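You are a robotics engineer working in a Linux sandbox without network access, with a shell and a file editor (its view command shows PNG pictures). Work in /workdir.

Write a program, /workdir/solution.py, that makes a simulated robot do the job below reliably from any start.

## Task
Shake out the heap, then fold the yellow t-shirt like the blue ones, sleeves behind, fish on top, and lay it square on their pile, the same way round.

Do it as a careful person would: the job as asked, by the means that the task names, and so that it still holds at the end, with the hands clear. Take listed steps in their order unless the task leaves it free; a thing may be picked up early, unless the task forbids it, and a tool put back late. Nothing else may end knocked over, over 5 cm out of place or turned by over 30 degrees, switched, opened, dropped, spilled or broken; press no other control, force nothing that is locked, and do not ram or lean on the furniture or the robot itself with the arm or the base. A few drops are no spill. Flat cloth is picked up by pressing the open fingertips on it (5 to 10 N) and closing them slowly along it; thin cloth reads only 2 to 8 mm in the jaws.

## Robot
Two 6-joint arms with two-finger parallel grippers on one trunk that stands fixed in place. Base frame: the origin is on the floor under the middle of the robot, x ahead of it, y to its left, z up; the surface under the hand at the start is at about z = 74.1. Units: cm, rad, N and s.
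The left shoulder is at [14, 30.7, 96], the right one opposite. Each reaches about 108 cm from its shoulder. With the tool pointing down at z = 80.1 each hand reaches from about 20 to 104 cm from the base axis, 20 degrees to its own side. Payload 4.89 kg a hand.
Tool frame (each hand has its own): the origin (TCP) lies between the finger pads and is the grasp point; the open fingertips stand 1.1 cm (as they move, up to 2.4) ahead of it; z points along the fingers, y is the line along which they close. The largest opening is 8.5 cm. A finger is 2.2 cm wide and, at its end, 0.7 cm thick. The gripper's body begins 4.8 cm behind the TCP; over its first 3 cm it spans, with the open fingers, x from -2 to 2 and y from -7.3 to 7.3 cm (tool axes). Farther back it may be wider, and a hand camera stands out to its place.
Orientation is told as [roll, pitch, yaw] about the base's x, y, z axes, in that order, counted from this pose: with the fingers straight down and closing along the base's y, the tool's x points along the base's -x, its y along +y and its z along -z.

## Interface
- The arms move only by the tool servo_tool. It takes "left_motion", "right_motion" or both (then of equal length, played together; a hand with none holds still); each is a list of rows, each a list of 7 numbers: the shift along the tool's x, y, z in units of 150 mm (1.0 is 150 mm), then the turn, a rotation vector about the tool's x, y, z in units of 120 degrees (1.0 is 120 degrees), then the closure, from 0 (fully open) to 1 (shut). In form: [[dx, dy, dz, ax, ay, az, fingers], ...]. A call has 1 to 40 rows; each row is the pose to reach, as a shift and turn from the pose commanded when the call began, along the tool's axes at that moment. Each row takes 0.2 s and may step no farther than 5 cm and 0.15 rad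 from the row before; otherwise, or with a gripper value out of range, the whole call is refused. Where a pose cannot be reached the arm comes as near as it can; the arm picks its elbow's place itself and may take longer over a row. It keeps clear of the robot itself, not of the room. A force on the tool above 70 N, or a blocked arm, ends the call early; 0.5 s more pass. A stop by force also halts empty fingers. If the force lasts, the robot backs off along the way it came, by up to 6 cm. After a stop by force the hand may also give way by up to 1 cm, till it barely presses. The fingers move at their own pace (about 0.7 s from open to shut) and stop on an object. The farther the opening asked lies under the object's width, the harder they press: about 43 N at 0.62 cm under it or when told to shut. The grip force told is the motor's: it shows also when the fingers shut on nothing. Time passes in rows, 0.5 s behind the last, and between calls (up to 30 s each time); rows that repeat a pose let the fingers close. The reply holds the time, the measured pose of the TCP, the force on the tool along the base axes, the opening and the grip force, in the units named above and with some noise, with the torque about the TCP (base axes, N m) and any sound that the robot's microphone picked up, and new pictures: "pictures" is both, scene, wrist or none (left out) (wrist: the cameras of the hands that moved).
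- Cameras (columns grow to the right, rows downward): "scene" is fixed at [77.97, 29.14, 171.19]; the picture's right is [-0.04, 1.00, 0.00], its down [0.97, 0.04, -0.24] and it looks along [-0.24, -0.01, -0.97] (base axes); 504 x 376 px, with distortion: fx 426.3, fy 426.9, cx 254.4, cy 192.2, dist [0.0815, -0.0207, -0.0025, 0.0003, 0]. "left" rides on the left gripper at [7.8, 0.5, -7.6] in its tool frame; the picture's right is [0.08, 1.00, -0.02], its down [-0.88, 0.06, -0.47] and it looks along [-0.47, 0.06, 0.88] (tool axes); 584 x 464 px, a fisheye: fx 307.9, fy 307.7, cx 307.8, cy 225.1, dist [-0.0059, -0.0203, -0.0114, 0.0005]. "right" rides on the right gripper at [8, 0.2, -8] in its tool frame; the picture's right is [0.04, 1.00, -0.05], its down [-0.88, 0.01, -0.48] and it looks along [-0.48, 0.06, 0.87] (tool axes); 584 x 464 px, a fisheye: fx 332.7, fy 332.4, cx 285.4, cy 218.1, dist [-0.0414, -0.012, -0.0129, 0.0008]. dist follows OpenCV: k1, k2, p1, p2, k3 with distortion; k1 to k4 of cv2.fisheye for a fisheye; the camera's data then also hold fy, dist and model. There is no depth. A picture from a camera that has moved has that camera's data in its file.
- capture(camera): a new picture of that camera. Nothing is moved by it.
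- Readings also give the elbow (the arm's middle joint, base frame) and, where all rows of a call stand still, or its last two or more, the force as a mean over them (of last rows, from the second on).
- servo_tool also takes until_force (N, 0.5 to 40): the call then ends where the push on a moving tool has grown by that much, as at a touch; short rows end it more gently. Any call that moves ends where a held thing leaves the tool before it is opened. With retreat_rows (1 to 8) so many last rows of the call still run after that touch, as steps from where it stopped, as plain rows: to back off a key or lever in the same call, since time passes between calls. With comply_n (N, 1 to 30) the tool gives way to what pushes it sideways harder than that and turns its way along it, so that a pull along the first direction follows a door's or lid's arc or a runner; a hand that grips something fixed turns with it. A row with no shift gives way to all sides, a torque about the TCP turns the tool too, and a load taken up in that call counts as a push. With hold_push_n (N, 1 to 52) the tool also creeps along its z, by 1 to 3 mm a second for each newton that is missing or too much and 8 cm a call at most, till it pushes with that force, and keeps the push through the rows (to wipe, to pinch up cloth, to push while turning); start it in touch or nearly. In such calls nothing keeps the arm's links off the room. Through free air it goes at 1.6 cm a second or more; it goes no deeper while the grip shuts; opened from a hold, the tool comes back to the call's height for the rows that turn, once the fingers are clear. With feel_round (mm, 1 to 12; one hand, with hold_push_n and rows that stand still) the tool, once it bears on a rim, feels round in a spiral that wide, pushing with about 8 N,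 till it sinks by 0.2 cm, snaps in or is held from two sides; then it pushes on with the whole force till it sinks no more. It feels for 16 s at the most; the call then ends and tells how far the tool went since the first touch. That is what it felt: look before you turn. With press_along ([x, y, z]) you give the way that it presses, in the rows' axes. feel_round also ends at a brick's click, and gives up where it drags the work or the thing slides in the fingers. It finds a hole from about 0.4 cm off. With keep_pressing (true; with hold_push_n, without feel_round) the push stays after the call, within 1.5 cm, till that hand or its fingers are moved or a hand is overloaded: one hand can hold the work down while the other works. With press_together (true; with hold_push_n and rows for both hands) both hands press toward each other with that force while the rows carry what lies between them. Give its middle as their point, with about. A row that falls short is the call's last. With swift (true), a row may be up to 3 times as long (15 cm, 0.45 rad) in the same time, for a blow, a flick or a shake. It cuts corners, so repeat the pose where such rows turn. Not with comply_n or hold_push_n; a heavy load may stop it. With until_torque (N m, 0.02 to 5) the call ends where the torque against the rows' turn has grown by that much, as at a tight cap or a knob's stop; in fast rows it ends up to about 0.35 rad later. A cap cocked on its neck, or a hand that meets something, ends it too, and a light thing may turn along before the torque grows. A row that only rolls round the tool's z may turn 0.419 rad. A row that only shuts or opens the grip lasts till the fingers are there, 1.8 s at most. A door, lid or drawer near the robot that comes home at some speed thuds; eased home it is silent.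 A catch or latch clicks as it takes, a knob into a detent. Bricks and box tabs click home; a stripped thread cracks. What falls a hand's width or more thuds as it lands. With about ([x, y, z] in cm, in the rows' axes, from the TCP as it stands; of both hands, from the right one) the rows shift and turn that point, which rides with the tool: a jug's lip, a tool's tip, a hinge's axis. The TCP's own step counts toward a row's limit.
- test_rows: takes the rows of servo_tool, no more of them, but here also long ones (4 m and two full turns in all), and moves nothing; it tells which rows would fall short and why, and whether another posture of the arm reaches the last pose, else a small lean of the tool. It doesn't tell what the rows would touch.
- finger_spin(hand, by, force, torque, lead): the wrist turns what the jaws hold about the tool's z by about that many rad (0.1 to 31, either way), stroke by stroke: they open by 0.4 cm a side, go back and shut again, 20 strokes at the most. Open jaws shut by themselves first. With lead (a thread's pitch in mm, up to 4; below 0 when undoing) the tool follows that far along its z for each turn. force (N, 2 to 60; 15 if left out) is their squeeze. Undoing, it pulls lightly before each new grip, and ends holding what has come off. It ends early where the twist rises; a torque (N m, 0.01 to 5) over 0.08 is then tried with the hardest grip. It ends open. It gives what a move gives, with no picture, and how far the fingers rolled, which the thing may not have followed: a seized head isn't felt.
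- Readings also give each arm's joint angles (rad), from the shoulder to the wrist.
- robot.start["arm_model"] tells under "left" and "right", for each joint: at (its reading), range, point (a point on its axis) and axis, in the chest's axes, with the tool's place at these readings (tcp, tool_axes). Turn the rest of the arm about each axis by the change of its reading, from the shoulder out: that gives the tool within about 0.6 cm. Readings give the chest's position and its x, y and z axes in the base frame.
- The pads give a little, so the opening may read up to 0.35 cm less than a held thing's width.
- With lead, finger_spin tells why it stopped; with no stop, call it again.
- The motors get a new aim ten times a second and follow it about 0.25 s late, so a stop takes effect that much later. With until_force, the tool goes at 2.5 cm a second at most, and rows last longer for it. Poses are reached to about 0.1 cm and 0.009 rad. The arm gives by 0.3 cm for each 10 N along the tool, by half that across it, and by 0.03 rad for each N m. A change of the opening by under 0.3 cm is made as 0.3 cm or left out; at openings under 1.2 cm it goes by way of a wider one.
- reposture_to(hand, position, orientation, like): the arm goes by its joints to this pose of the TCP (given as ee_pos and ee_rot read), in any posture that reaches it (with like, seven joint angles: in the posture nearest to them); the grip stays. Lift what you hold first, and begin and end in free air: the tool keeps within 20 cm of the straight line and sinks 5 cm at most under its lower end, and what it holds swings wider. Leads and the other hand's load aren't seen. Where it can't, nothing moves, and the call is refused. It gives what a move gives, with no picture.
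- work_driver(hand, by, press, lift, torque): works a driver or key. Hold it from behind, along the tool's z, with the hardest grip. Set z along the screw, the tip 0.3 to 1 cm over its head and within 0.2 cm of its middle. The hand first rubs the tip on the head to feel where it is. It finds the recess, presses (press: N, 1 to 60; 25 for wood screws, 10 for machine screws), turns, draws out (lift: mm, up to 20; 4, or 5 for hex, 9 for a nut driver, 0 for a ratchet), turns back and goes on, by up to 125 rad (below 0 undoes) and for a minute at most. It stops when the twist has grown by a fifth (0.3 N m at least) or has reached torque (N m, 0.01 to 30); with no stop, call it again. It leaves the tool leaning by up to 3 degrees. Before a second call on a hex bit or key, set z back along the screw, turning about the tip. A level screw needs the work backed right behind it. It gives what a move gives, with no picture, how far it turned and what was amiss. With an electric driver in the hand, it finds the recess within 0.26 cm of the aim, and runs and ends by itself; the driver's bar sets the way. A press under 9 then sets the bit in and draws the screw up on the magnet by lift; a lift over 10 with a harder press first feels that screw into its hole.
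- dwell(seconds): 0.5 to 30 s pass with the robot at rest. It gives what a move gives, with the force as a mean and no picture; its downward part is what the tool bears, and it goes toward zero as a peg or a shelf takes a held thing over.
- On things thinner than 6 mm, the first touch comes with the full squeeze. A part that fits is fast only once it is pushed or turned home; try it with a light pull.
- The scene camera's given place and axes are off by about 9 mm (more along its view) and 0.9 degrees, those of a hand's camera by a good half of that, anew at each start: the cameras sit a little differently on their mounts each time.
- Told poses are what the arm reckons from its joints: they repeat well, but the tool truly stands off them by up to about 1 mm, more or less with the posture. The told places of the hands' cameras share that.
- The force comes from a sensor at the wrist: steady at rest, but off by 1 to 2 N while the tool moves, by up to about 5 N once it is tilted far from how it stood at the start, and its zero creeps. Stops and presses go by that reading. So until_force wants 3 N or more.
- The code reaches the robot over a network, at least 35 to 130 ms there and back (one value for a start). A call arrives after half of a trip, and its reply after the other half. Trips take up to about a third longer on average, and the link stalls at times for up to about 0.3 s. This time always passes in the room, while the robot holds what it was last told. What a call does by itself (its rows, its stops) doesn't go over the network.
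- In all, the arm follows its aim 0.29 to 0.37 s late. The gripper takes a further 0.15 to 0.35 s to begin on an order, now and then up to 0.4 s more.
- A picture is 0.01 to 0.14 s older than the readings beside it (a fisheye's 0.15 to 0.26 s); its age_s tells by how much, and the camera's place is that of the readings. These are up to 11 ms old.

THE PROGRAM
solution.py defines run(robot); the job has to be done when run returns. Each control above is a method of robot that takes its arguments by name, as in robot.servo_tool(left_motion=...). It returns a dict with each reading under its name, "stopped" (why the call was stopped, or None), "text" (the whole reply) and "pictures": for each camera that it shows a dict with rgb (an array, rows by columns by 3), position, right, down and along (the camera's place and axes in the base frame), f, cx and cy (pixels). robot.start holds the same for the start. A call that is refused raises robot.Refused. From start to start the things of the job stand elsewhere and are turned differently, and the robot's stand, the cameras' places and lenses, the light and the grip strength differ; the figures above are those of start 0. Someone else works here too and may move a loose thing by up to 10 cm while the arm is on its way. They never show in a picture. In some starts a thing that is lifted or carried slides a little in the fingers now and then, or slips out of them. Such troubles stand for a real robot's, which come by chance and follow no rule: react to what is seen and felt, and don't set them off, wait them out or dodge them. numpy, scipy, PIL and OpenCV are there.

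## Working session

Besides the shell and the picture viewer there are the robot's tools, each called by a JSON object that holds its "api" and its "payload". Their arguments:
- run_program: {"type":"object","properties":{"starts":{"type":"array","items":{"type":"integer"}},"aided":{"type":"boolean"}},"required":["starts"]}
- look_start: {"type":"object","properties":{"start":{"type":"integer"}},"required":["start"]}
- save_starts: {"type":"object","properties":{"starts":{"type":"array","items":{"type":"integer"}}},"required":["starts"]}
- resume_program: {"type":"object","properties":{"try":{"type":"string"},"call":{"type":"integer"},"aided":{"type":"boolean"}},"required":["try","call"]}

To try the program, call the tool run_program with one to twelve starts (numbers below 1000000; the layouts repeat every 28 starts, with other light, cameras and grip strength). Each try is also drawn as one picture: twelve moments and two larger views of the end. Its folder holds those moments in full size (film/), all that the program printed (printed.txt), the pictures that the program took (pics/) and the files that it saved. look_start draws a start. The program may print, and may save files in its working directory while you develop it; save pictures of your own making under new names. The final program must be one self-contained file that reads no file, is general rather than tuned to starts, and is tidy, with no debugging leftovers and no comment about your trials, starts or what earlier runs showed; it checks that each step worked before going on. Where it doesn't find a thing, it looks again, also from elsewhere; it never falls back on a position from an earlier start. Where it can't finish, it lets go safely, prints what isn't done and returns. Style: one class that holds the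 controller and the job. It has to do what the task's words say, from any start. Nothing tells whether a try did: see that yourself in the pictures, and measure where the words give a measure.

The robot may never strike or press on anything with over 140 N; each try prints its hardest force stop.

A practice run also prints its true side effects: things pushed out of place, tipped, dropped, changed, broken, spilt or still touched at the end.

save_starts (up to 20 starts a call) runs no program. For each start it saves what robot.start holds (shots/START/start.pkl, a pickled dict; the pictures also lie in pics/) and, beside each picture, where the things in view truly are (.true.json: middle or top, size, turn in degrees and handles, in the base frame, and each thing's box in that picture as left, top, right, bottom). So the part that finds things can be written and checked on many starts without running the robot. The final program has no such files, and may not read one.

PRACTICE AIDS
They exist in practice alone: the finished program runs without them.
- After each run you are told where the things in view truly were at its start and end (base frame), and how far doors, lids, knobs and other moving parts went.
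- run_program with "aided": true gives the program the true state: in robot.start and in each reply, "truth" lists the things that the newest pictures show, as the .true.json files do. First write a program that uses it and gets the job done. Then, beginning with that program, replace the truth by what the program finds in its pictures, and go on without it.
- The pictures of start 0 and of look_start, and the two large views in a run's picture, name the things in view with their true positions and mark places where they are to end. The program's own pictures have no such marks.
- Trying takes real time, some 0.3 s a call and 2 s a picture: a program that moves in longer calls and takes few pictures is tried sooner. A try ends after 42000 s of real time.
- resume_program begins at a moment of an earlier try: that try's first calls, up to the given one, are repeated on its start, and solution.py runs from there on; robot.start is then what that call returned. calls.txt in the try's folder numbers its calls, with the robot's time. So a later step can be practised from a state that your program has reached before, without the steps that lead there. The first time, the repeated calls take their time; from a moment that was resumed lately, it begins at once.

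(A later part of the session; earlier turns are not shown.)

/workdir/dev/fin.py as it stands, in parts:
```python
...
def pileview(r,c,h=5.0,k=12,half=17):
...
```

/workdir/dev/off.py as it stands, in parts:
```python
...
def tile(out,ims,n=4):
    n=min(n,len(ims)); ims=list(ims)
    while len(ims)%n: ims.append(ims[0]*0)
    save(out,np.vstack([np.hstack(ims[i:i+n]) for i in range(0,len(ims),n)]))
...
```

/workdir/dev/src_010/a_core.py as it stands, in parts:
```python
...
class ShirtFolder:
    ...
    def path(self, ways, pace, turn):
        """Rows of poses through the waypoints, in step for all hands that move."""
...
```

```bash
cd /workdir && cat src/e_flat.py
```

```text
    # ---------------------------------------------------------------- laying flat

    def folding_place(self):
        """The frame in which the open shirt lies clear of all else, collar toward the robot, in reach of both hands."""
        scale = self.pile["length"] / FOLDED_LENGTH
        outline = resampled(both_sides(HALF_SHIRT), 2.0)
        finger_room = 1.5 * (np.abs(outline[:, 0]) > CUFF[0] - 1)
        handled = ((LEFT, [6.4, 1.0], 87.0), (LEFT, HEM_CORNER, 96.0), (RIGHT, [-6.4, 2.0], 96.0), (RIGHT, [-6.6, 37.0], 95.0))
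        obstacles = cKDTree(self.obstacles)
        found = []
        for angle in np.pi - np.arange(0.0, 0.71, 0.05):
            for depth in (2.5, 3.5, 4.5, 6.0):
                for offset in self.pile_border() + np.arange(8.0, 36.0):
                    frame = np.array([*self.spot(0.0, offset), angle, scale])
                    frame[:2] += self.ahead * (depth - self.depth(placed(frame, outline)).min())
                    spots = placed(frame, outline)
                    room = min((self.off_pile(spots) - finger_room).min(), obstacles.query(spots)[0].min() - 5.0)
                    stretch = sum(max(0.0, distance(placed(frame, point), self.base[hand][:2]) - easy) ** 2
                                  for hand, point, easy in handled)
                    crowding = 200 * max(0.0, 2.5 - room) + 2 * max(0.0, 7.0 - room) ** 2 + 2 * (6.0 - depth) ** 2
                    found.append((stretch + crowding + 20 * (np.pi - angle) ** 2, frame))
        return min(found, key=lambda entry: entry[0])[1]

    def draw_near(self, cloth, spot):
        """The left hand drags the cloth by its edge at this spot a little toward the right arm."""
        way = -self.outward(RIGHT, spot)
        room = [by for by in np.arange(1.0, 7.1) if self.off_pile(spot + by * way) > 3 and self.depth(spot + by * way) > 1]
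        if room and self.take_edge(cloth, [spot]):
            pose = self.moved(self.pose(LEFT), (room[-1] + 1.0) * way, -0.5)
            self.carry({LEFT: pose}, pace=2.0)
            self.let_go({LEFT: way})
        self.put_down()

    def lay_by_shoulders(self, cloth, frame):
        """Takes both shoulders, shakes the shirt and lays it open at the folding place; tells where it then lies."""
        goal = self.folding_place()
        up = heading(frame[2])
        roots = {}
        for hand in HANDS:
            shoulder = np.array([self.hold * SIDE[hand], SHOULDER[1]])
            roots[hand] = placed(frame, shoulder + [0.0, self.edge(cloth, frame, shoulder, [0, 1]) - 2.6])
        grips = {hand: self.plan_grip(hand, roots[hand], -up, 4.0, (-1.4, 1.4), bearing(SIDE[hand] * left_of(up)))
                 for hand in HANDS}
        self.note("grips", grips)
        if not grips[RIGHT]:
            self.draw_near(cloth, roots[RIGHT] + 4.0 * up)
            return cloth["centre"]
        if not self.pinch(grips):
            self.put_down()
            return cloth["centre"]
        half = (distance(roots[LEFT], roots[RIGHT]) + 1.2) / 2 / goal[3]

        def station(hand, y, height):
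            yaw = grips[hand]["yaw"] + wrapped(goal[2] - frame[2])
            pose = self.tips_over(placed(goal, [half * SIDE[hand], y]), height * goal[3], yaw)
            for _ in range(3):
                lean = self.within_reach(hand, pose)[0][4:6]
                pose = self.tips_over(placed(goal, [half * SIDE[hand], y]), height * goal[3], yaw, lean)
            while not self.is_clear(pose):
                pose[2] += 0.3
            return pose

        first = -8.0
        while first < 6.0 and min(self.within_reach(hand, station(hand, first, 39.0))[1] for hand in HANDS) < -0.05:
            first += 1.0
        stations = [(first, 39.0), (first + 3.0, 35.0), *self.middle, (34.0, 3.5), (36.5, 1.0)]
        self.note("first", first, goal)
        if not (self.carry({hand: station(hand, 16.0, 47.0) for hand in HANDS}) and self.shake()
                and self.carry({hand: [station(hand, *place) for place in stations] for hand in HANDS})):
            return self.put_down()
        self.let_go({hand: heading(goal[2]) for hand in HANDS})
        return placed(goal, NAPE / 2)

    def flaw(self, cloth, frame):
        """By how much the worst corner of the open shirt is turned in or out of place."""
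        corners = np.array([SLEEVE_TIP, HEM_CORNER])
        return cKDTree(cloth["outline"]).query(placed(frame, [*corners, *corners * [-1, 1]]))[0].max()

    def spread_out(self, near):
        """Shakes the shirt out until it lies open and face down at the folding place; gives it and its frame."""
        lays = 0
        for attempt in range(14):
            cloth = self.find_cloth(near)
            pile = self.pile_in(cloth["picture"], self.pile["centre"], 30.0, self.pile["height"])
            if pile and pile["width"] > self.pile["width"] - 1 and distance(pile["fish"], self.pile["fish"]) > 3.0:
                self.locate_pile()
            body, body_misfit = self.find_body(cloth)
            top, top_misfit = self.find_top(cloth)
            frame = body if body_misfit < 1.1 else top if top_misfit < 0.85 else None
            self.note("LOOK", attempt, lays, "body", round(body_misfit, 2), "top", round(top_misfit, 2), "flaw", round(self.flaw(cloth, body), 1), "area", round(cloth["area"]), "fish", self.shows_fish(cloth))
            if frame is None or lays == 3 or heading(frame[2]) @ self.ahead > 0:
                near, lays = self.shake_out(cloth, np.roll(self.corners(cloth)[:3], attempt, axis=0)), 0
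            elif self.shows_fish(cloth):
                # Held by its other side, the shirt comes to lie on its other face.
                sleeve = (SHOULDER + SLEEVE_TIP) / 2
                near, lays = self.shake_out(cloth, placed(frame, np.array([sleeve, SHOULDER]) * [-1, 1])), 0
            elif lays and body_misfit < 0.65 + 0.15 * lays and self.flaw(cloth, body) < 2.0 + 2.0 * lays:
                return cloth, body
            else:
                near, lays = self.lay_by_shoulders(cloth, frame), lays + 1
        raise RuntimeError("the yellow t-shirt could not be laid open")
```

```bash
cd /workdir && cat src/f_fold.py src/z_run.py; cat dev/mk.sh dev/harness.py dev/x3.py dev/ed.py
```

```text
    # ---------------------------------------------------------------- folding and stacking

    def turn_in(self, cloth, frame, side, y, crease, hold, height):
        """The left hand takes the shirt's side edge at y, hold deep, and turns it over the crease onto the back."""
        width = self.edge(cloth, frame, [0.0, y], [side, 0])
        inward = side * left_of(heading(frame[2]))
        grip = self.plan_grip(LEFT, placed(frame, [side * (width - hold), y]), inward, hold + 1.2, (-1.0, 1.0))
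        if not self.pinch({LEFT: grip}):
            return False
        radius = max(width - hold - crease, 1.0)
        way = [self.tips_over(placed(frame, [side * (crease + radius * np.cos(angle)), y]),
                              height + (1.2 + 0.28 * radius) * np.sin(angle), grip["yaw"],
                              grip["lean"] - 0.16 * angle * inward) for angle in (0.8, 1.4, 2.0, 2.6, np.pi)]
        if not self.carry({LEFT: way}):
            return False
        self.let_go({LEFT: inward}, gap=2.5, stroke=3.5)
        return True

    def fold_sides(self, cloth, frame):
        """Folds both sides with their sleeves onto the back. Gives the shirt as it then lies, or None."""
        half = self.pile["width"] / 2 / frame[3]
        for side, height in ((-1, 1.3), (1, 1.8)):
            for y, crease, hold, drop in ((3.0, half - 1.0, 2.0, 1.2), (29.0, half - 0.6, 2.8, height)):
                for attempt in range(3):
                    if self.edge(cloth, frame, [0.0, y], [side, 0]) < half + 2.2:
                        break
                    if attempt == 2:
                        return None
                    if not self.turn_in(cloth, frame, side, y, crease, hold, drop):
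                        self.put_down()
                    cloth = self.find_cloth(placed(frame, NAPE / 2))
                    self.note("EDGES", [[round(float(self.edge(cloth, frame, [0, y], [s, 0])), 1) for y in range(2, 40, 5)] for s in (-1, 1)])
        widths = [self.edge(cloth, frame, [0.0, y], [side, 0]) for side in (-1, 1) for y in range(5, 38, 4)]
        return cloth if np.abs(np.subtract(widths, half)).max() < 2.6 else None

    def pair_grips(self, roots, inward, gap, thickness):
        """Pinches for both hands side by side at two corners, leaning away from each other."""
        across = unit(roots[LEFT] - roots[RIGHT])
        grips = {}
        for hand in HANDS:
            splay = -SIDE[hand] * across
            swerves = np.sort(np.sign(left_of(inward) @ splay) * np.array([-0.2, 1.0]))
            grips[hand] = self.plan_grip(hand, roots[hand], inward, gap, swerves, bearing(splay), thickness, splay)
        return grips

    def fold_hem(self, cloth, strip):
        """Takes the hem by its corners and folds it up to the shoulders."""
        up = strip["along"]
        frame = np.array([*strip["centre"] - strip["length"] / 2 * up, bearing(up), 1.0])
        roots = {}
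        for hand in HANDS:
            x = SIDE[hand] * max(self.edge(cloth, frame, [0.0, 4.0], [SIDE[hand], 0]) - 2.4, 6.4)
            roots[hand] = np.array([x, 2.8 - self.edge(cloth, frame, [x, 0.0], [0, -1])])
        grips = self.pair_grips({hand: placed(frame, roots[hand]) for hand in HANDS}, up, 4.2, 0.5)
        self.note("grips", strip, roots, grips)
        if not grips[RIGHT]:
            self.draw_near(cloth, placed(frame, [-strip["width"] / 2, 9.0]))
        if not self.pinch(grips):
            return
        half = min((roots[LEFT][0] - roots[RIGHT][0]) / 2 + 0.2, 7.2)
        ways = {}
        for hand, grip in grips.items():
            goal = np.array([SIDE[hand] * half, strip["length"] - 6.2])
            ways[hand] = [self.tips_over(placed(frame, roots[hand] + share * (goal - roots[hand])), height, grip["yaw"],
                                         grip["lean"] - 0.45 * share * up)
                          for share, height in ((0.12, 6.0), (0.35, 10.0), (0.6, 10.0), (0.85, 6.5), (1.0, 2.6))]
        if self.carry(ways):
            self.let_go(dict.fromkeys(HANDS, up), gap=2.5, stroke=3.5)

    def packet_of(self, cloth, up):
        """The folded shirt's middle, the way to its collar, its width and its length."""
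        def box(angle):
            axes = np.array([left_of(heading(angle)), heading(angle)])
            return (*np.percentile(cloth["spots"] @ axes.T, [4, 96], axis=0), axes)

        low, high, axes = min((box(bearing(up) + turn) for turn in np.arange(-0.4, 0.41, 0.01)),
                              key=lambda entry: np.prod(entry[1] - entry[0]))
        low, high = low - (high - low) * 0.043, high + (high - low) * 0.043
        high[1] = np.percentile(cloth["spots"] @ axes[1], 99.8)
        return dict(centre=(low + high) / 2 @ axes, along=axes[1], width=high[0] - low[0], length=high[1] - low[1])

    def is_folded(self, packet, parts=1.0):
        """Whether the packet is about as wide as the pile and so many times as long."""
        return (abs(packet["width"] - self.pile["width"]) < 3.5
                and abs(packet["length"] - parts * self.pile["length"]) < 3.5)

    def lay_on_pile(self, cloth, packet):
        """Takes the folded shirt by its shoulders, all layers together, and lays it on the pile with its face up."""
        up, length, hold = packet["along"], packet["length"], 5.8
        across = left_of(up) * np.sign(left_of(up) @ self.side)
        half = max(packet["width"] / 2 - 2.7, 6.6)
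        roots = {hand: packet["centre"] + (length / 2 - hold) * up + SIDE[hand] * half * across for hand in HANDS}
        grips = self.pair_grips(roots, -up, hold + 0.8, 0.9)
        self.note("grips", grips)
        if not grips[RIGHT]:
            self.draw_near(cloth, packet["centre"] + 2.0 * up - packet["width"] / 2 * across)
        if not self.pinch(grips):
            return False
        hang, along = length - hold, self.pile["along"]
        turn = wrapped(bearing(left_of(along)) - bearing(across))
        ways = {}
        for hand, grip in grips.items():
            goal = self.pile["centre"] + (length / 2 - hold + 0.7) * along + SIDE[hand] * half * left_of(along)
            ways[hand] = [self.tips_over(roots[hand] - back * hang * up, grip["ground"] + height, grip["yaw"], grip["lean"])
                          for back, height in ((0.1, 8.0), (0.4, hang - 1.0), (0.7, hang + 8.0))]
            ways[hand] += [self.tips_over(goal - back * hang * along, self.pile["height"] + height, grip["yaw"] + turn,
                                          -1.25 * SPLAY * SIDE[hand] * left_of(along))
                           for back, height in ((1.15, hang + 5.0), (1.15, hang + 4.0), (1.15, hang + 3.0),
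                                                (1.12, hang), (0.77, 0.82 * hang), (0.35, 0.5 * hang), (0.0, 2.0))]
        if not self.carry(ways):
            return False
        self.let_go(dict.fromkeys(HANDS, along), gap=3.5, stroke=5.5)
        return True

    def stacking_error(self, packet):
        """How far the worst corner of the folded shirt lies from the pile's, across or along."""
        def corners(box):
            return box["centre"] + np.array([[1, 1], [1, -1], [-1, 1], [-1, -1]]) / 2 @ [
                box["width"] * left_of(box["along"]), box["length"] * box["along"]]

        return np.abs(self.on_pile(corners(packet)) - self.on_pile(corners(self.pile))).max()

    def follow_pile(self, cloth):
        """Corrects the pile's place where blue shows farther out beside the yellow shirt than it could."""
        if len(cloth["blue"]) * CELL ** 2 > 20:
            half = np.array([self.pile["width"], self.pile["length"]]) / 2
            low, high = np.percentile(self.on_pile(cloth["blue"]), [1, 99], axis=0)
            shift = (high - half) * (high - half > 1.0) + (low + half) * (low + half < -1.0)
            self.note("blue", low, high, shift)
            self.pile["centre"] = self.pile["centre"] + shift @ [left_of(self.pile["along"]), self.pile["along"]]

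    def fold_and_stack(self, cloth, frame):
        """Tells whether the open shirt has come to lie folded and square on the pile."""
        cloth = self.fold_sides(cloth, frame)
        if not cloth:
            return False
        packet = self.packet_of(cloth, heading(frame[2]))
        lays = 0
        for _ in range(9):
            self.note("PACKET", packet)
            if self.is_folded(packet, COLLAR[1] / FOLDED_LENGTH):
                self.fold_hem(cloth, packet)
            elif not self.is_folded(packet) or lays == 3:
                break
            elif self.lay_on_pile(cloth, packet):
                packet, lays = self.pile, lays + 1
            self.put_down()
            if not lays:
                self.locate_pile()
            cloth = self.find_cloth(packet["centre"], self.ground(packet["centre"]) + 1.0)
            packet = self.packet_of(cloth, packet["along"])
            if lays:
                self.follow_pile(cloth)
                self.note("STACKED", packet, self.stacking_error(packet), self.robot.truth)
                if not self.shows_fish(cloth):
                    break
                if self.stacking_error(packet) < 1.5 + 0.3 * lays:
                    return True
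        return False

    def run(self):
        try:
            self.survey()
            near = self.spot(28.0, self.pile_border() + 20.0)
            for _ in range(3):
                if self.fold_and_stack(*self.spread_out(near)):
                    print("The yellow t-shirt lies folded on the pile.")
                    return
                near = self.put_down()
            print("Not done: the yellow t-shirt does not lie neatly folded on the pile.")
        except (RuntimeError, self.robot.Refused) as trouble:
            if self.pile:
                self.put_down()
            print(f"Not done: the yellow t-shirt is not folded and stacked, as {trouble}.")


def run(robot):
    ShirtFolder(robot).run()
#!/bin/bash
# mk.sh dev/xN.py [run call]
cd /workdir; cat src/[a-y]_*.py dev/harness.py $1 > solution.py
if [ -n "$2" ]; then python3 -c "
import pickle,base64
print('_STATE=',base64.b64encode(pickle.dumps(pickle.load(open('runs/$2/states.pkl','rb'))[$3])))" >> solution.py; fi
python3 -m py_compile solution.py; date


# ================= development harness =================
import time as _time, pickle as _pickle, traceback as _tb
class _Proxy:
    def __init__(s,robot):
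        s.r=robot; s.start=robot.start; s.Refused=robot.Refused; s.n=0; s.t0=_time.time(); s.f=open('log.txt','w'); s.truth=None; s.pics=0; s.job=None; s.blue=None; s.states={}; s.take(robot.start)
    def note(s,*a): print(*a,file=s.f,flush=True)
    def take(s,rep):
        s.truth=None
        for t in rep.get('truth') or []:
            if 'yellow' in t['name']: s.truth=t
            elif 'blue' in t['name'] and (s.blue is None or t['centre'][2]>s.blue['centre'][2]-.5): s.blue=t
    def __getattr__(s,name):
        fn=getattr(s.r,name)
        def call(**kw):
            who='<'.join([f.name for f in _tb.extract_stack()[::-1] if f.name not in('call','move','carry','picture','look_from')][:2])
            if _time.time()-s.t0>globals().get('_CAP',4200): raise TimeoutError('cap')
            rep=fn(**kw); s.n+=1
            if name=='capture':
                s.take(rep); s.pics+=1; t=s.truth
                s.note(f"[{s.n}] pic#{s.pics} {kw['camera']} {who}",t and (t['own_corners'],t['neck'],t['lies_open']))
            elif 'left_ee_pos' in rep:
                s.note(f"[{s.n}] {who} rows={max([len(v) for v in kw.values() if isinstance(v,list)]+[0])} t={rep['time']} real={_time.time()-s.t0:.0f}",*[f"| {h[0]} {np.round(rep[h+'_ee_pos'],1).tolist()} Fz {rep[h+'_ft_force'][2]} gap {rep[h+'_finger_gap']}" for h in HANDS if h+'_motion' in kw],'STOP '+rep['stopped'] if rep['stopped'] else '')
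                extra=[l for l in rep['text'].split('\n') if not l.startswith(('time','left_','right_','chest','left joints','right joints','stopped','stops so','pictures','truth'))]
                if extra: s.note('    TEXT',extra)
            if s.job is not None:
                s.states[s.n]=_pickle.loads(_pickle.dumps(dict({k:v for k,v in s.job.__dict__.items() if k not in('robot','reading','note')},_truth=s.truth,_blue=s.blue,_pic=s.pics if name=='capture' else None,_reading={k:v for k,v in s.job.reading.items() if k!='pictures'})))
            return rep
        return call
def run(robot):
    p=_Proxy(robot)
    if '_STATE' in globals():
        import base64; job=Dev.__new__(Dev); job.__dict__.update({k:v for k,v in _pickle.loads(base64.b64decode(_STATE)).items() if k[0]!='_'}); job.robot=p; job.reading=robot.start
    else: job=Dev(p)
    job.note=p.note; p.job=job
    try: job.dev()
    except Exception: p.note(_tb.format_exc()); print('EXC',_tb.format_exc()[-200:])
    _pickle.dump(p.states,open('states.pkl','wb'))
class Dev(ShirtFolder):
    def __init__(s,r):
        super().__init__(r); k=int(abs(r.start['pictures']['left']['f'])*1000)
        s.hold=(14.0,15.8)[k%2]; s.middle=([(20.0,25.0),(21.5,16.5)],[])[k//2%2]
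    def dev(s):
        s.note('VARIANT',s.hold,s.middle); s.run()
def sub(p,a,b):
    p='/workdir/src/'+p if '/' not in p else p
    s=open(p).read(); assert s.count(a)==1,(p,a,s.count(a)); open(p,'w').write(s.replace(a,b))
def between(p,a,b,new):
    p='/workdir/src/'+p if '/' not in p else p
    s=open(p).read(); i=s.index(a); k=s.index(b,i) if b else len(s); open(p,'w').write(s[:i]+new+s[k:])
```

```bash
cd /workdir && ls runs | tail -30; cat dev/story.py dev/v.py dev/off.py dev/fin.py; ls dev
```

```text
006_start6
006_start7
006_start8
006_start9
007_start9
008_start0
008_start10
008_start12
008_start15
008_start18
008_start2
008_start21
008_start27
008_start3
008_start4
008_start6
008_start8
009_start8
010_start0
010_start13
010_start15
010_start18
010_start19
010_start2
010_start21
010_start26
010_start3
010_start5
010_start6
010_start9
import sys,re,glob
for r in sorted(glob.glob(sys.argv[1]),key=lambda r:int(r.split('start')[1])):
    out=[]; n=0
    for l in open(r+'/log.txt'):
        m=re.match(r'\[(\d+)\]',l)
        if m: n=int(m[1])
        l=l.replace('np.float64','').strip()
        if l.startswith('Traceback'): out.append('EXC'); break
        if l.startswith('VARIANT'): out.append(l[8:40])
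        elif l.startswith('touch'): out.append('touch %.2f'%float(l.split()[1]))
        elif l.startswith('span'): out.append('s%.0f'%float(l.split()[1]))
        elif l.startswith('LOOK'): w=l.split(); out.append(f'\n  @{n} L{w[2]} b{w[4]} t{w[6]} f{w[8]} a{w[10]}'+(' FISH' if w[12]=='True' else ''))
        elif l.startswith(('PACKET','STACKED')): out.append(f'\n  @{n} {l[:6]} '+'x'.join(re.findall(r"th': \((\d+\.\d)",l)[:2])+(' err '+re.search(r'\} (\d+\.\d)',l)[1] if l[0]=='S' else ''))
        elif "TEXT ['stops" in l: pass
        elif 'TEXT' in l or 'STOP' in l and 'touch' not in l: out.append(f'[{n}]'+l[-110:])
        elif re.match(r'\[\d+\] (put_down|draw_near)',l): out.append(f'[{n}]'+l.split()[1])
        elif re.match(r'\[\d+\] let_go<turn_in',l): out.append('turn')
    print(r,*out)
# v.py run-prefix half per-row start:call,call ...   ortho views with truth labels
from off import *
pre,half,n=sys.argv[1],float(sys.argv[2]),int(sys.argv[3]); ims=[]; N=min(500,1800//n)
for a in sys.argv[4:]:
    s,cs=a.split(':'); r=f'{pre}_start{s}'
    for c in map(int,cs.split(',')):
        j,p,t=at(r,c); cl=j.cloth_in(p,np.array(p['position'][:2])); m=cl['centre'] if cl else np.array(p['position'][:2])
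        im,px=view(j,p,m,half,.7+j.ground(m),N); im=np.clip(im*(215/j.white[p['hand']]),0,255).astype('u1')
        if t:
            for q,l in zip(t['own_corners']+[t['neck']],'hHSsN'): x,y=px(np.array(q[:2])); cv2.putText(im,l,(int(x)-4,int(y)+4),0,.4,(0,0,0))
        cv2.putText(im,f'{s}:{c}',(4,14),0,.5,(0,0,255)); ims.append(im)
tile('v/a.png',ims,n)
# offline access to a run's job state and pictures
import sys,glob,pickle,re,json,importlib; sys.path.insert(0,'/workdir/dev'); sys.path.insert(0,'/workdir')
import numpy as np, cv2
from cam import load,save
import solution as S
_c={}
def run(r):
    r=r if r.startswith('runs') else 'runs/'+r
    if r not in _c:
        files=[f for f in sorted(glob.glob(r+'/pics/*.png')) if not f.split('/')[-1].startswith('000')]
        _c[r]=(pickle.load(open(r+'/states.pkl','rb')),files,open(r+'/log.txt').read())
    return _c[r]
def calls(r,pat):
    return [int(a) for a in re.findall(r'\[(\d+)\] pic#\d+ \w+ '+pat,run(r)[2])]
def at(r,n):
    st,files,_=run(r); s=st[n]; j=S.ShirtFolder.__new__(S.ShirtFolder); j.__dict__.update(s); j.reading=s['_reading']; j.note=lambda *a:None
    p=None
    if s['_pic']:
        f=files[len(files)-max(v['_pic'] or 0 for v in st.values())+s['_pic']-1]; p=load(f); h='left' if 'left' in f.split('/')[-1] else 'right'
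        p=dict(p,hand=h,tool=j.axes(j.pose(h)),file=f)
    return j,p,s['_truth']
def view(j,p,mid,half,height=.7,N=600):
    st=(np.arange(N)+.5)*2*half/N; X,Y=np.meshgrid(mid[0]+half-st,mid[1]+half-st,indexing='ij')
    c,r,ok=j.project(p,np.dstack([X,Y,np.full_like(X,j.table+height)]))
    im=cv2.remap(p['rgb'],c.astype('f4'),r.astype('f4'),cv2.INTER_CUBIC); im[~ok]=0
    px=lambda q:np.round(np.stack([(mid[1]+half-np.asarray(q)[...,1]),(mid[0]+half-np.asarray(q)[...,0])],-1)*N/2/half).astype(np.int32)
    return im,px
def tile(out,ims,n=4):
    n=min(n,len(ims)); ims=list(ims)
    while len(ims)%n: ims.append(ims[0]*0)
    save(out,np.vstack([np.hstack(ims[i:i+n]) for i in range(0,len(ims),n)]))
def fixz(j,h=3.45):
    j.mount_error=j.mount_error.copy(); j.mount_error[2]+=j.pile['height']-h; j.pile=dict(j.pile,height=h)
from off import *
def pileview(r,c,h=5.0,k=12,half=17):
    j,p,t=at(r,c); b=j._blue; o=np.array(b['centre'][:2]); e=S.heading(np.radians(b['yaw']+90)); a=-S.left_of(e)
    X,Y=np.meshgrid(np.arange(-half,half,1/k),np.arange(half,-half,-1/k)); P=o+X[...,None]*a+Y[...,None]*e
    cc,rr,ok=j.project(p,np.dstack([P,np.full_like(X,j.table+h)])); im=cv2.remap(p['rgb'],cc.astype('f4'),rr.astype('f4'),cv2.INTER_CUBIC)
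    px=lambda x,y:(int((x+half)*k),int((half-y)*k)); w,l=b['size'][0]/2,b['size'][1]/2
    cv2.rectangle(im,px(-w,l),px(w,-l),(255,0,0)); cv2.rectangle(im,px(-w-2.5,l+2.5),px(w+2.5,-l-2.5),(120,120,120))
    if t:
        for q,n in zip(t['own_corners']+[t['neck']],'hHSsN'): d=np.array(q[:2])-o; x,y=px(d@a,d@e); cv2.putText(im,n,(x-4,y+4),0,.45,(0,0,0))
    cv2.putText(im,f'{r} c{c} h{h}',(4,im.shape[0]-6),0,.5,(0,0,255)); return im
if __name__=='__main__':
    tile('v/a.png',[pileview(sys.argv[1],int(c),h) for c in sys.argv[2:] for h in(3.0,4.5,6)],3)
base.py
cam.py
e1.py
e2.py
e3.py
e4.py
ed.py
edges.pkl
fake.py
fin.py
harness.py
lay.py
m.py
mk.sh
o2.py
off.py
ov.py
reach.py
show.py
src_008
src_010
story.py
t1.py
t10.py
t11.py
t2.py
t3.py
t4.py
t5.py
t6.py
t7.py
t8.py
t9.py
v.py
x0.py
x1.py
x2.py
x3.py
```

```bash
cd /workdir && python3 dev/story.py 'runs/010*' | cut -c1-900
```

```text
runs/010_start0 14.0 [(20.0, 25.0), (21.5, 16.5) touch 3.86 
  @30 L0 b3.0 t1.59 f23.5 a298 s25 s40 
  @57 L0 b1.88 t0.36 f14.5 a958 FISH s47 
  @74 L0 b3.0 t0.57 f16.2 a741 [77]draw_near<lay_by_shoulders [80]put_down<draw_near 
  @82 L1 b3.0 t0.48 f17.3 a749 
  @90 L2 b0.43 t0.34 f8.7 a1282 
  @98 L3 b0.33 t0.33 f8.3 a1301 s48 
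  @113 L0 b3.0 t0.45 f13.3 a853 FISH s46 
  @128 L0 b3.0 t0.88 f13.6 a823 s48 
  @143 L0 b2.19 t0.34 f14.2 a918 FISH s46 
  @160 L0 b3.0 t0.41 f15.4 a889 
  @168 L1 b2.85 t1.13 f6.0 a1138 EXC
runs/010_start2 14.0 [(20.0, 25.0), (21.5, 16.5) touch 3.83 
  @30 L0 b3.0 t1.56 f27.7 a306 s28 s44 
  @55 L0 b1.96 t0.37 f14.5 a1054 FISH s49 
  @72 L0 b3.0 t0.29 f14.0 a827 
  @80 L1 b0.63 t0.38 f3.2 a1427 turn turn turn turn 
  @104 PACKET 19.1x42.1 [110]put_down<fold_and_stack [112]put_down<fold_and_stack 
  @118 PACKET 19.7x22.3 [124]put_down<fold_and_stack [126]put_down<fold_and_stack 
  @128 STACKE 19.4x20.5 err 1.8 
  @128 PACKET 19.4x20.5 [134]put_down<fold_and_stack [136]put_down<fold_and_stack 
  @138 STACKE 19.8x21.5 err 0.5
runs/010_start3 14.0 [(20.0, 25.0), (21.5, 16.5) touch 3.90 
  @30 L0 b3.0 t1.63 f27.8 a298 s19 s42 
  @55 L0 b3.0 t0.66 f16.5 a720 
  @63 L1 b0.92 t0.5 f3.2 a1315 
  @71 L2 b0.78 t0.44 f3.0 a1349 turn turn turn turn 
  @95 PACKET 18.5x41.2 [99]proached as far as the arm can: row 5 (row 5: the arm would meet the other arm; short by 0.3 cm and 0.0 rad)'] [101]put_down<fold_and_stack [101]proached as far as the arm can: row 1 (row 1: the arm would meet the other arm; short by 3.6 cm and 0.0 rad)'] [103]put_down<fold_and_stack [103]proached as far as the arm can: row 1 (row 1: the arm would meet the other arm; short by 4.3 cm and 0.0 rad)'] 
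  @109 PACKET 18.8x22.7 [115]put_down<fold_and_stack [117]put_down<fold_and_stack 
  @119 STACKE 18.4x30.3 err 10.4 
  @119 PACKET 18.4x30.3 
  @123 L0 b3.0 t1.02 f20.5 a555 FISH s46 
  @138 L0 b1.92 t0.27 f14.9 a997 
  @146 L1 b1.03 t0.51 f2.5 a1312 
  @154 L2 b0.82 t0.43 f2.5 a1347 turn turn turn turn 
  @178 PACKET 18.2x40.9 [182]in row 6 (left hand): the arm was blocked (arm near the other arm); the commanded pose is now the measured one [184]put_down<fold_and_stack [186]put_down<fold_and_stack [186]the arm can: row 1 (row 1: the arm would meet the other arm; short by 3.8 cm and 0.0 rad)', 'stops so far: 1'] 
  @190 PACKET 18.6x22.3 [196]put_down<fold_and_stack [198]put_down<fold_and_stack 
  @200 STACKE 17.9x20.9 err 0.5
runs/010_start5 14.0 [(20.0, 25.0), (21.5, 16.5) touch 3.82 
  @30 L0 b3.0 t1.66 f28.5 a277 s28 s43 
  @57 L0 b2.79 t0.74 f20.1 a845 FISH s49 
  @72 L0 b3.0 t0.37 f13.0 a834 [75]draw_near<lay_by_shoulders [78]put_down<draw_near 
  @80 L1 b3.0 t0.46 f13.5 a827 
  @88 L2 b2.88 t1.17 f3.0 a1101 s52 
  @103 L0 b3.0 t0.75 f16.1 a848 
  @111 L1 b2.68 t1.06 f6.0 a1153 s52 
  @126 L0 b2.19 t0.28 f14.3 a966 FISH s48 
  @141 L0 b3.0 t0.54 f16.0 a825 
  @149 L1 b2.93 t1.19 f2.9 a1087 s51 
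  @164 L0 b1.91 t0.31 f13.9 a963 EXC
runs/010_start6 14.0 [(20.0, 25.0), (21.5, 16.5) touch 3.76 
  @30 L0 b3.0 t1.59 f27.8 a273 s31 s38 s49 
  @73 L0 b2.52 t1.2 f22.0 a833 s41 
  @88 L0 b3.0 t1.07 f3.1 a1074 [92]put_down<shake_out 
  @94 L0 b3.0 t1.1 f3.7 a1071 s49 
  @109 L0 b2.4 t0.29 f15.8 a914 FISH s47 
  @124 L0 b3.0 t0.55 f14.3 a816 
  @132 L1 b2.95 t1.2 f3.2 a1127 s50 
  @147 L0 b3.0 t0.45 f7.6 a853 
  @155 L1 b0.4 t0.34 f1.1 a1407 turn turn turn turn 
  @179 PACKET 18.5x41.9 [185]put_down<fold_and_stack [187]put_down<fold_and_stack 
  @193 PACKET 18.8x23.6 EXC
runs/010_start9 14.0 [(20.0, 25.0), (21.5, 16.5) touch 3.82 
  @30 L0 b3.0 t1.6 f26.4 a291 s32 s44 
  @55 L0 b2.29 t1.42 f23.6 a753 s51 
  @70 L0 b3.0 t0.38 f10.2 a892 FISH s47 
  @85 L0 b3.0 t0.3 f14.1 a862 
  @93 L1 b2.82 t1.05 f3.8 a1109 s51 
  @108 L0 b3.0 t0.42 f9.3 a850 FISH s47 
  @123 L0 b3.0 t0.31 f15.0 a862 
  @131 L1 b2.8 t1.17 f4.5 a1144 s50 
  @146 L0 b1.99 t0.29 f12.7 a1046 
  @154 L1 b0.22 t0.3 f1.2 a1414 turn turn turn turn 
  @178 PACKET 18.3x41.6 [184]put_down<fold_and_stack [186]put_down<fold_and_stack 
  @192 PACKET 18.9x22.6 EXC
runs/010_start13 14.0 [(20.0, 25.0), (21.5, 16.5) touch 3.84 
  @30 L0 b3.0 t1.7 f28.5 a285 s31 s43 
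  @55 L0 b3.0 t0.47 f10.0 a882 
  @63 L1 b0.39 t0.25 f2.3 a1410 FISH s46 
  @78 L0 b3.0 t0.82 f14.9 a809 
  @88 L1 b2.75 t0.95 f23.3 a688 s50 
  @105 L0 b3.0 t1.12 f23.4 a504 FISH s50 
  @122 L0 b3.0 t0.4 f16.9 a817 
  @130 L1 b0.8 t0.38 f4.4 a1242 
  @138 L2 b0.64 t0.3 f2.3 a1381 turn turn turn turn 
  @162 PACKET 17.8x41.3 [168]put_down<fold_and_stack [170]put_down<fold_and_stack 
  @176 PACKET 18.7x23.1 [182]put_down<fold_and_stack [184]put_down<fold_and_stack 
  @186 STACKE 16.5x32.1 err 10.6 
  @186 PACKET 16.5x32.1 
  @190 L0 b3.0 t0.92 f21.9 a545 FISH EXC
runs/010_start15 14.0 [(20.0, 25.0), (21.5, 16.5) touch 3.84 
  @30 L0 b3.0 t1.72 f25.8 a284 s25 s40 s48 
  @63 L0 b2.84 t1.01 f21.7 a816 s48 
  @78 L0 b3.0 t1.14 f6.1 a1057 s45 
  @93 L0 b3.0 t1.13 f4.3 a1094 s51 
  @108 L0 b3.0 t0.45 f11.7 a882 
  @116 L1 b0.29 t0.3 f1.5 a1413 FISH s45 
  @131 L0 b3.0 t0.69 f14.0 a852 
  @139 L1 b2.92 t1.07 f4.4 a1196 s50 
  @154 L0 b3.0 t0.54 f6.8 a1023 
  @162 L1 b0.27 t0.26 f1.1 a1407 turn turn turn EXC
runs/010_start18 14.0 [(20.0, 25.0), (21.5, 16.5) touch 3.79 
  @30 L0 b3.0 t1.56 f27.6 a300 s25 s42 
  @55 L0 b2.31 t0.5 f16.4 a931 
  @63 L1 b0.25 t0.29 f1.0 a1494 turn turn turn turn 
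  @87 PACKET 19.2x42.5 [93]put_down<fold_and_stack [95]put_down<fold_and_stack 
  @101 PACKET 19.7x23.0 [107]put_down<fold_and_stack [109]put_down<fold_and_stack 
  @111 STACKE 20.7x21.1 err 2.9 
  @111 PACKET 20.7x21.1 [117]put_down<fold_and_stack [119]put_down<fold_and_stack 
  @121 STACKE 22.7x21.0 err 2.6 
  @121 PACKET 22.7x21.0 
  @125 L0 b3.0 t1.16 f21.3 a519 FISH [129]put_down<shake_out 
  @131 L0 b3.0 t1.18 f21.4 a515 FISH [135]put_down<shake_out 
  @137 L0 b3.0 t1.17 f21.6 a514 FISH [141]put_down<shake_out 
  @143 L0 b3.0 t1.18 f21.5 a510 FISH [147]put_down<shake_out 
  @149 L0 b3.0 t1.18 f21.3 a514 FISH [153]put_down<shake_out 
  @155 L0 b3.0 t1.18 f21.1 a517 FISH [159]put_down<shake_out 
  @161 L0 b3.0 t1.2 f21.5 a519 FISH [165]put_down<shake_out 
  @167 L0 b3.0 t1.28 f21.6 a512 FISH s47 
  @184 L0 b3.0 t1.29 f25.3 a658 FISH s47 
  @199 L0 b2.95 t1.22 f24.8 a723 FISH s47 EXC
runs/010_start19 14.0 [(20.0, 25.0), (21.5, 16.5) touch 3.86 
  @30 L0 b3.0 t1.66 f25.4 a348 s29 s44 
  @57 L0 b2.23 t0.33 f15.8 a965 FISH s47 
  @72 L0 b3.0 t0.87 f13.9 a796 s48 
  @87 L0 b3.0 t0.91 f22.6 a787 s49 
  @102 L0 b2.09 t0.3 f15.0 a964 FISH s49 
  @119 L0 b3.0 t0.88 f16.9 a700 s50 
  @134 L0 b2.18 t0.21 f13.4 a990 FISH s47 
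  @149 L0 b3.0 t0.52 f15.9 a824 [152]draw_near<lay_by_shoulders [155]put_down<draw_near 
  @157 L1 b3.0 t0.59 f15.9 a807 
  @165 L2 b2.82 t1.09 f4.3 a1158 s50 
  @180 L0 b2.19 t0.39 f14.1 a1009 EXC
runs/010_start21 14.0 [(20.0, 25.0), (21.5, 16.5) touch 3.76 
  @30 L0 b3.0 t1.7 f28.0 a287 s25 s37 s46 
  @63 L0 b3.0 t1.34 f16.6 a616 s47 
  @78 L0 b3.0 t0.49 f17.8 a753 FISH s46 
  @93 L0 b2.95 t0.99 f21.2 a792 s48 
  @110 L0 b3.0 t1.35 f28.7 a535 s50 
  @125 L0 b3.0 t0.48 f9.7 a786 
  @133 L1 b0.6 t0.55 f2.9 a1197 turn turn turn turn 
  @157 PACKET 18.6x39.6 [163]put_down<fold_and_stack [165]put_down<fold_and_stack 
  @171 PACKET 19.5x21.9 [177]put_down<fold_and_stack [179]put_down<fold_and_stack 
  @181 STACKE 19.0x21.0 err 2.5 
  @181 PACKET 19.0x21.0 EXC
runs/010_start26 14.0 [(20.0, 25.0), (21.5, 16.5) touch 3.80 
  @30 L0 b3.0 t1.54 f28.1 a290 s25 s31 s42 
  @63 L0 b2.82 t1.0 f19.8 a838 s49 
  @78 L0 b3.0 t0.47 f9.0 a906 FISH s47 
  @93 L0 b3.0 t0.37 f7.1 a934 
  @101 L1 b0.63 t0.34 f1.3 a1394 turn turn turn turn 
  @125 PACKET 18.5x41.6 [128]n row 11 (left hand): the arm was blocked (arm near the other arm); the commanded pose is now the measured one [130]put_down<fold_and_stack [132]put_down<fold_and_stack 
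  @136 PACKET 18.8x23.2 [142]put_down<fold_and_stack [144]put_down<fold_and_stack 
  @146 STACKE 28.0x20.6 err 12.4 
  @146 PACKET 28.0x20.6 
  @150 L0 b3.0 t1.08 f20.6 a565 FISH s46 
  @165 L0 b1.99 t0.32 f14.1 a1014 
  @173 L1 b0.38 t0.3 f1.9 a1393 turn turn turn EXC
```

```bash
cd /workdir && python3 dev/v.py 010 36 5 9:55,70,85,93,108,123,131,146,154 0:57,74,90,113,128,143 2:55,72,80 18:55,63
```

```text
(no output)
```

View /workdir/v/a.png

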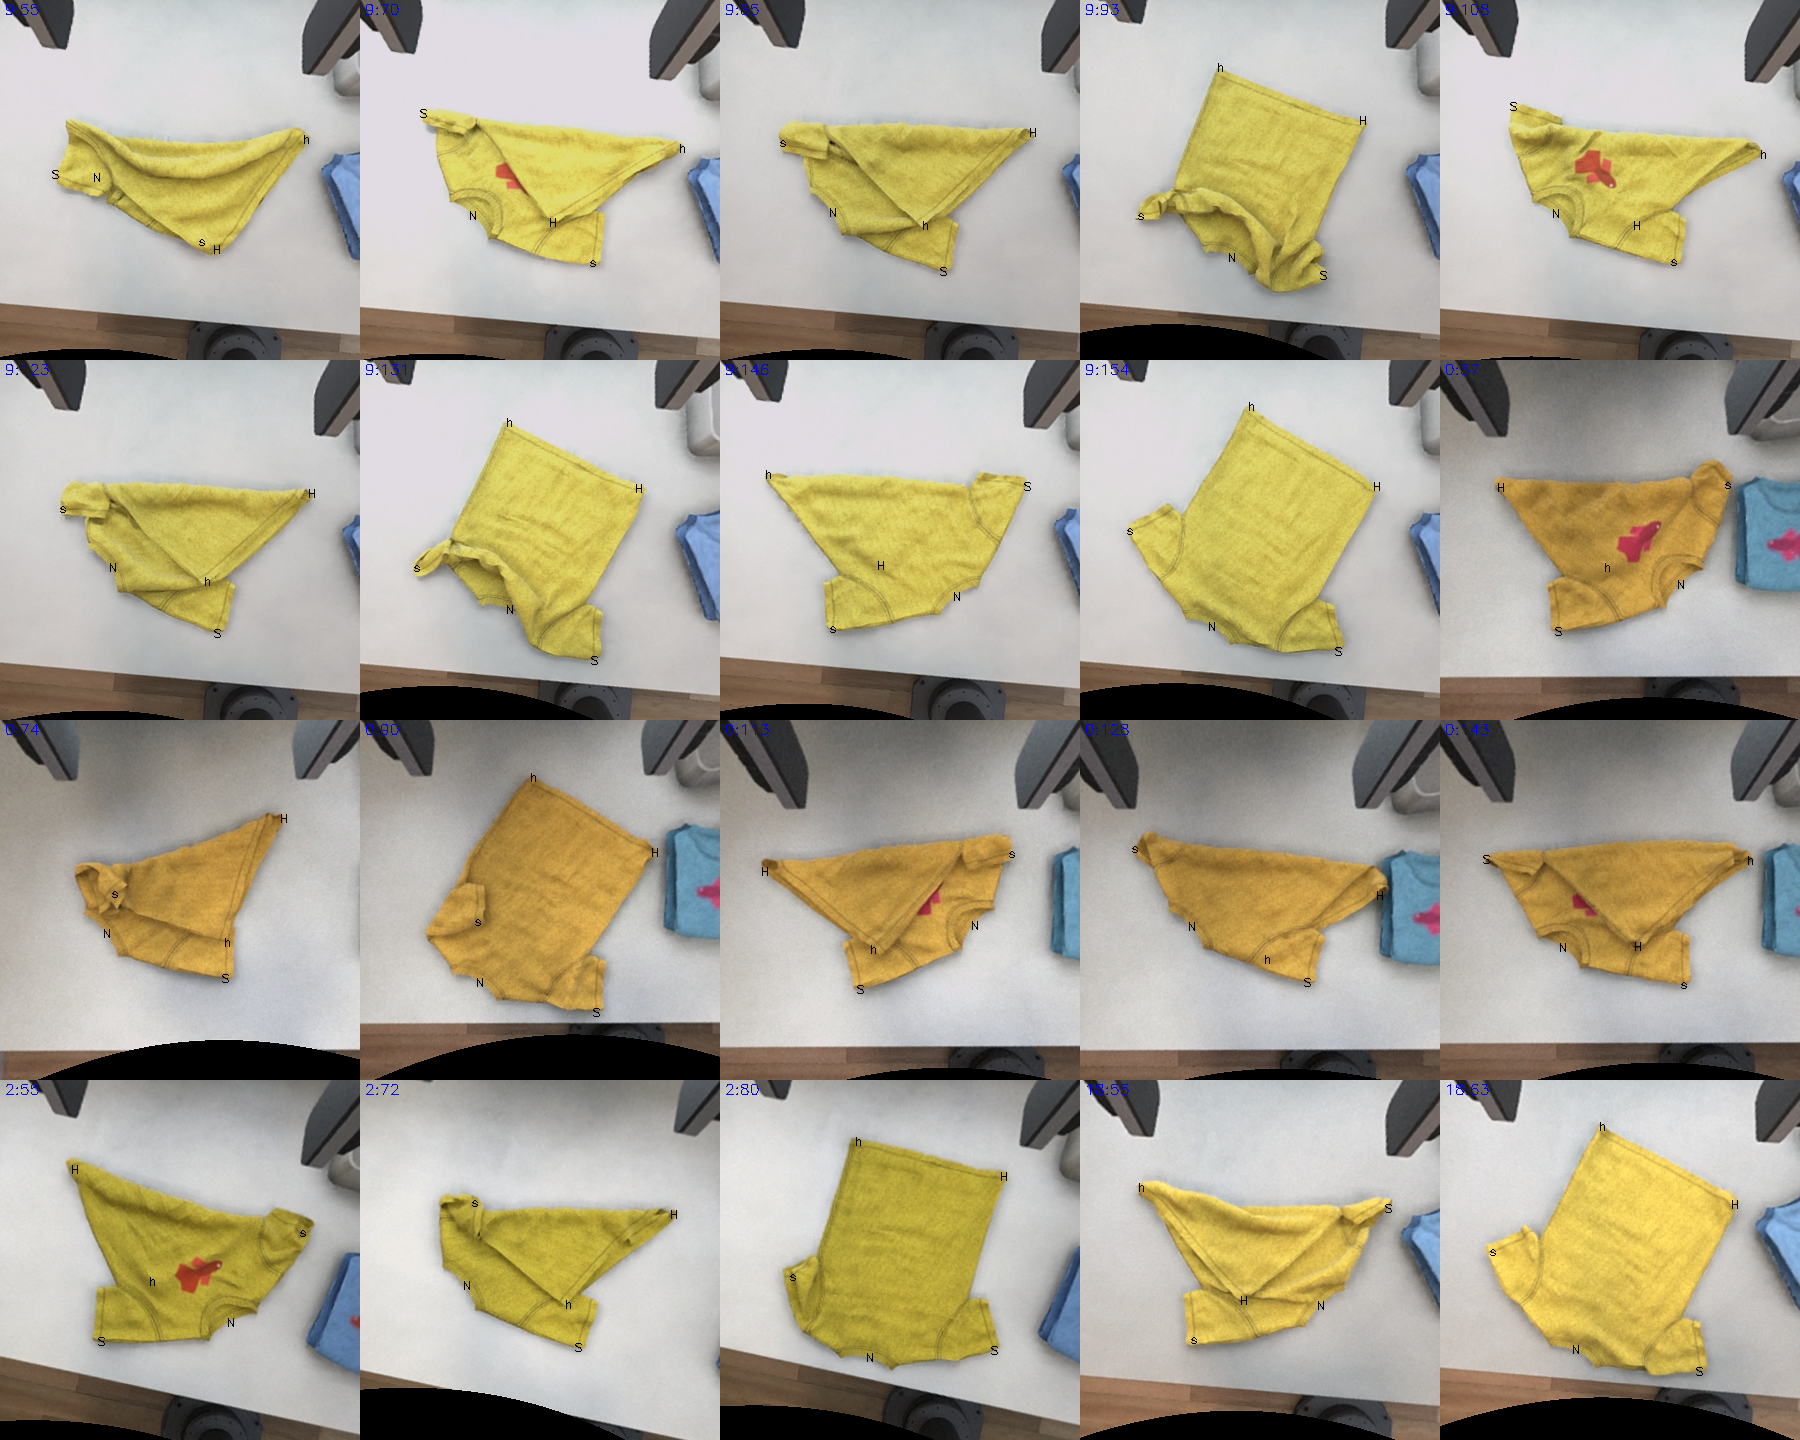

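```bash
cd /workdir && ls runs/010_start2 runs/010_start2/film; python3 - <<'E'
import sys; sys.path.insert(0,'dev')
from fin import *
tile('v/a.png',[pileview(r,c,6.0,16,17) for r,c in (('010_start2',128),('010_start2',138),('010_start3',200),('010_start18',111),('010_start18',121),('010_start21',181))],3)
E
grep STACKED runs/010_start2/log.txt | cut -c1-1500
```

```text
runs/010_start2:
calls.txt
film
film.png
log.txt
pics
printed.txt
solution.py
states.pkl

runs/010_start2/film:
00_0s.png
01_20s.png
02_40s.png
03_57s.png
04_80s.png
05_103s.png
06_125s.png
07_154s.png
08_186s.png
09_220s.png
10_263s.png
11_304s.png
STACKED {'centre': array([ 62.75453214, -20.53099408]), 'along': array([ 0.91284136, -0.40831441]), 'width': np.float64(19.401220417436907), 'length': np.float64(20.597991360359828)} 1.8134863720661816 {'name': 'yellow t-shirt', 'centre': [61.9, -19.9, 79.4], 'corners': [[49.9, -26.0, 79.3], [69.0, -31.1, 78.3], [74.1, -16.9, 78.4], [58.9, -6.8, 79.4]], 'top_z': 82.6, 'own_corners': [[70.7, -22.3, 79.6], [70.7, -25.1, 79.4], [61.2, -17.5, 79.2], [60.1, -20.8, 79.6]], 'lies_open': 0.26, 'neck': [70.6, -22.9, 80.1]}
STACKED {'centre': array([ 62.24779388, -20.27140886]), 'along': array([ 0.9246782 , -0.38074955]), 'width': np.float64(19.801888089244915), 'length': np.float64(21.532197576081735)} 0.5900960304020266 {'name': 'yellow t-shirt', 'centre': [61.0, -19.5, 79.5], 'corners': [[48.7, -25.9, 79.9], [68.0, -30.6, 80.1], [74.2, -16.5, 79.5], [58.2, -6.0, 79.2]], 'top_z': 81.8, 'own_corners': [[69.9, -21.5, 79.0], [69.2, -24.6, 79.2], [60.7, -17.1, 79.2], [59.8, -19.5, 79.2]], 'lies_open': 0.27, 'neck': [70.8, -23.3, 78.3]}
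```

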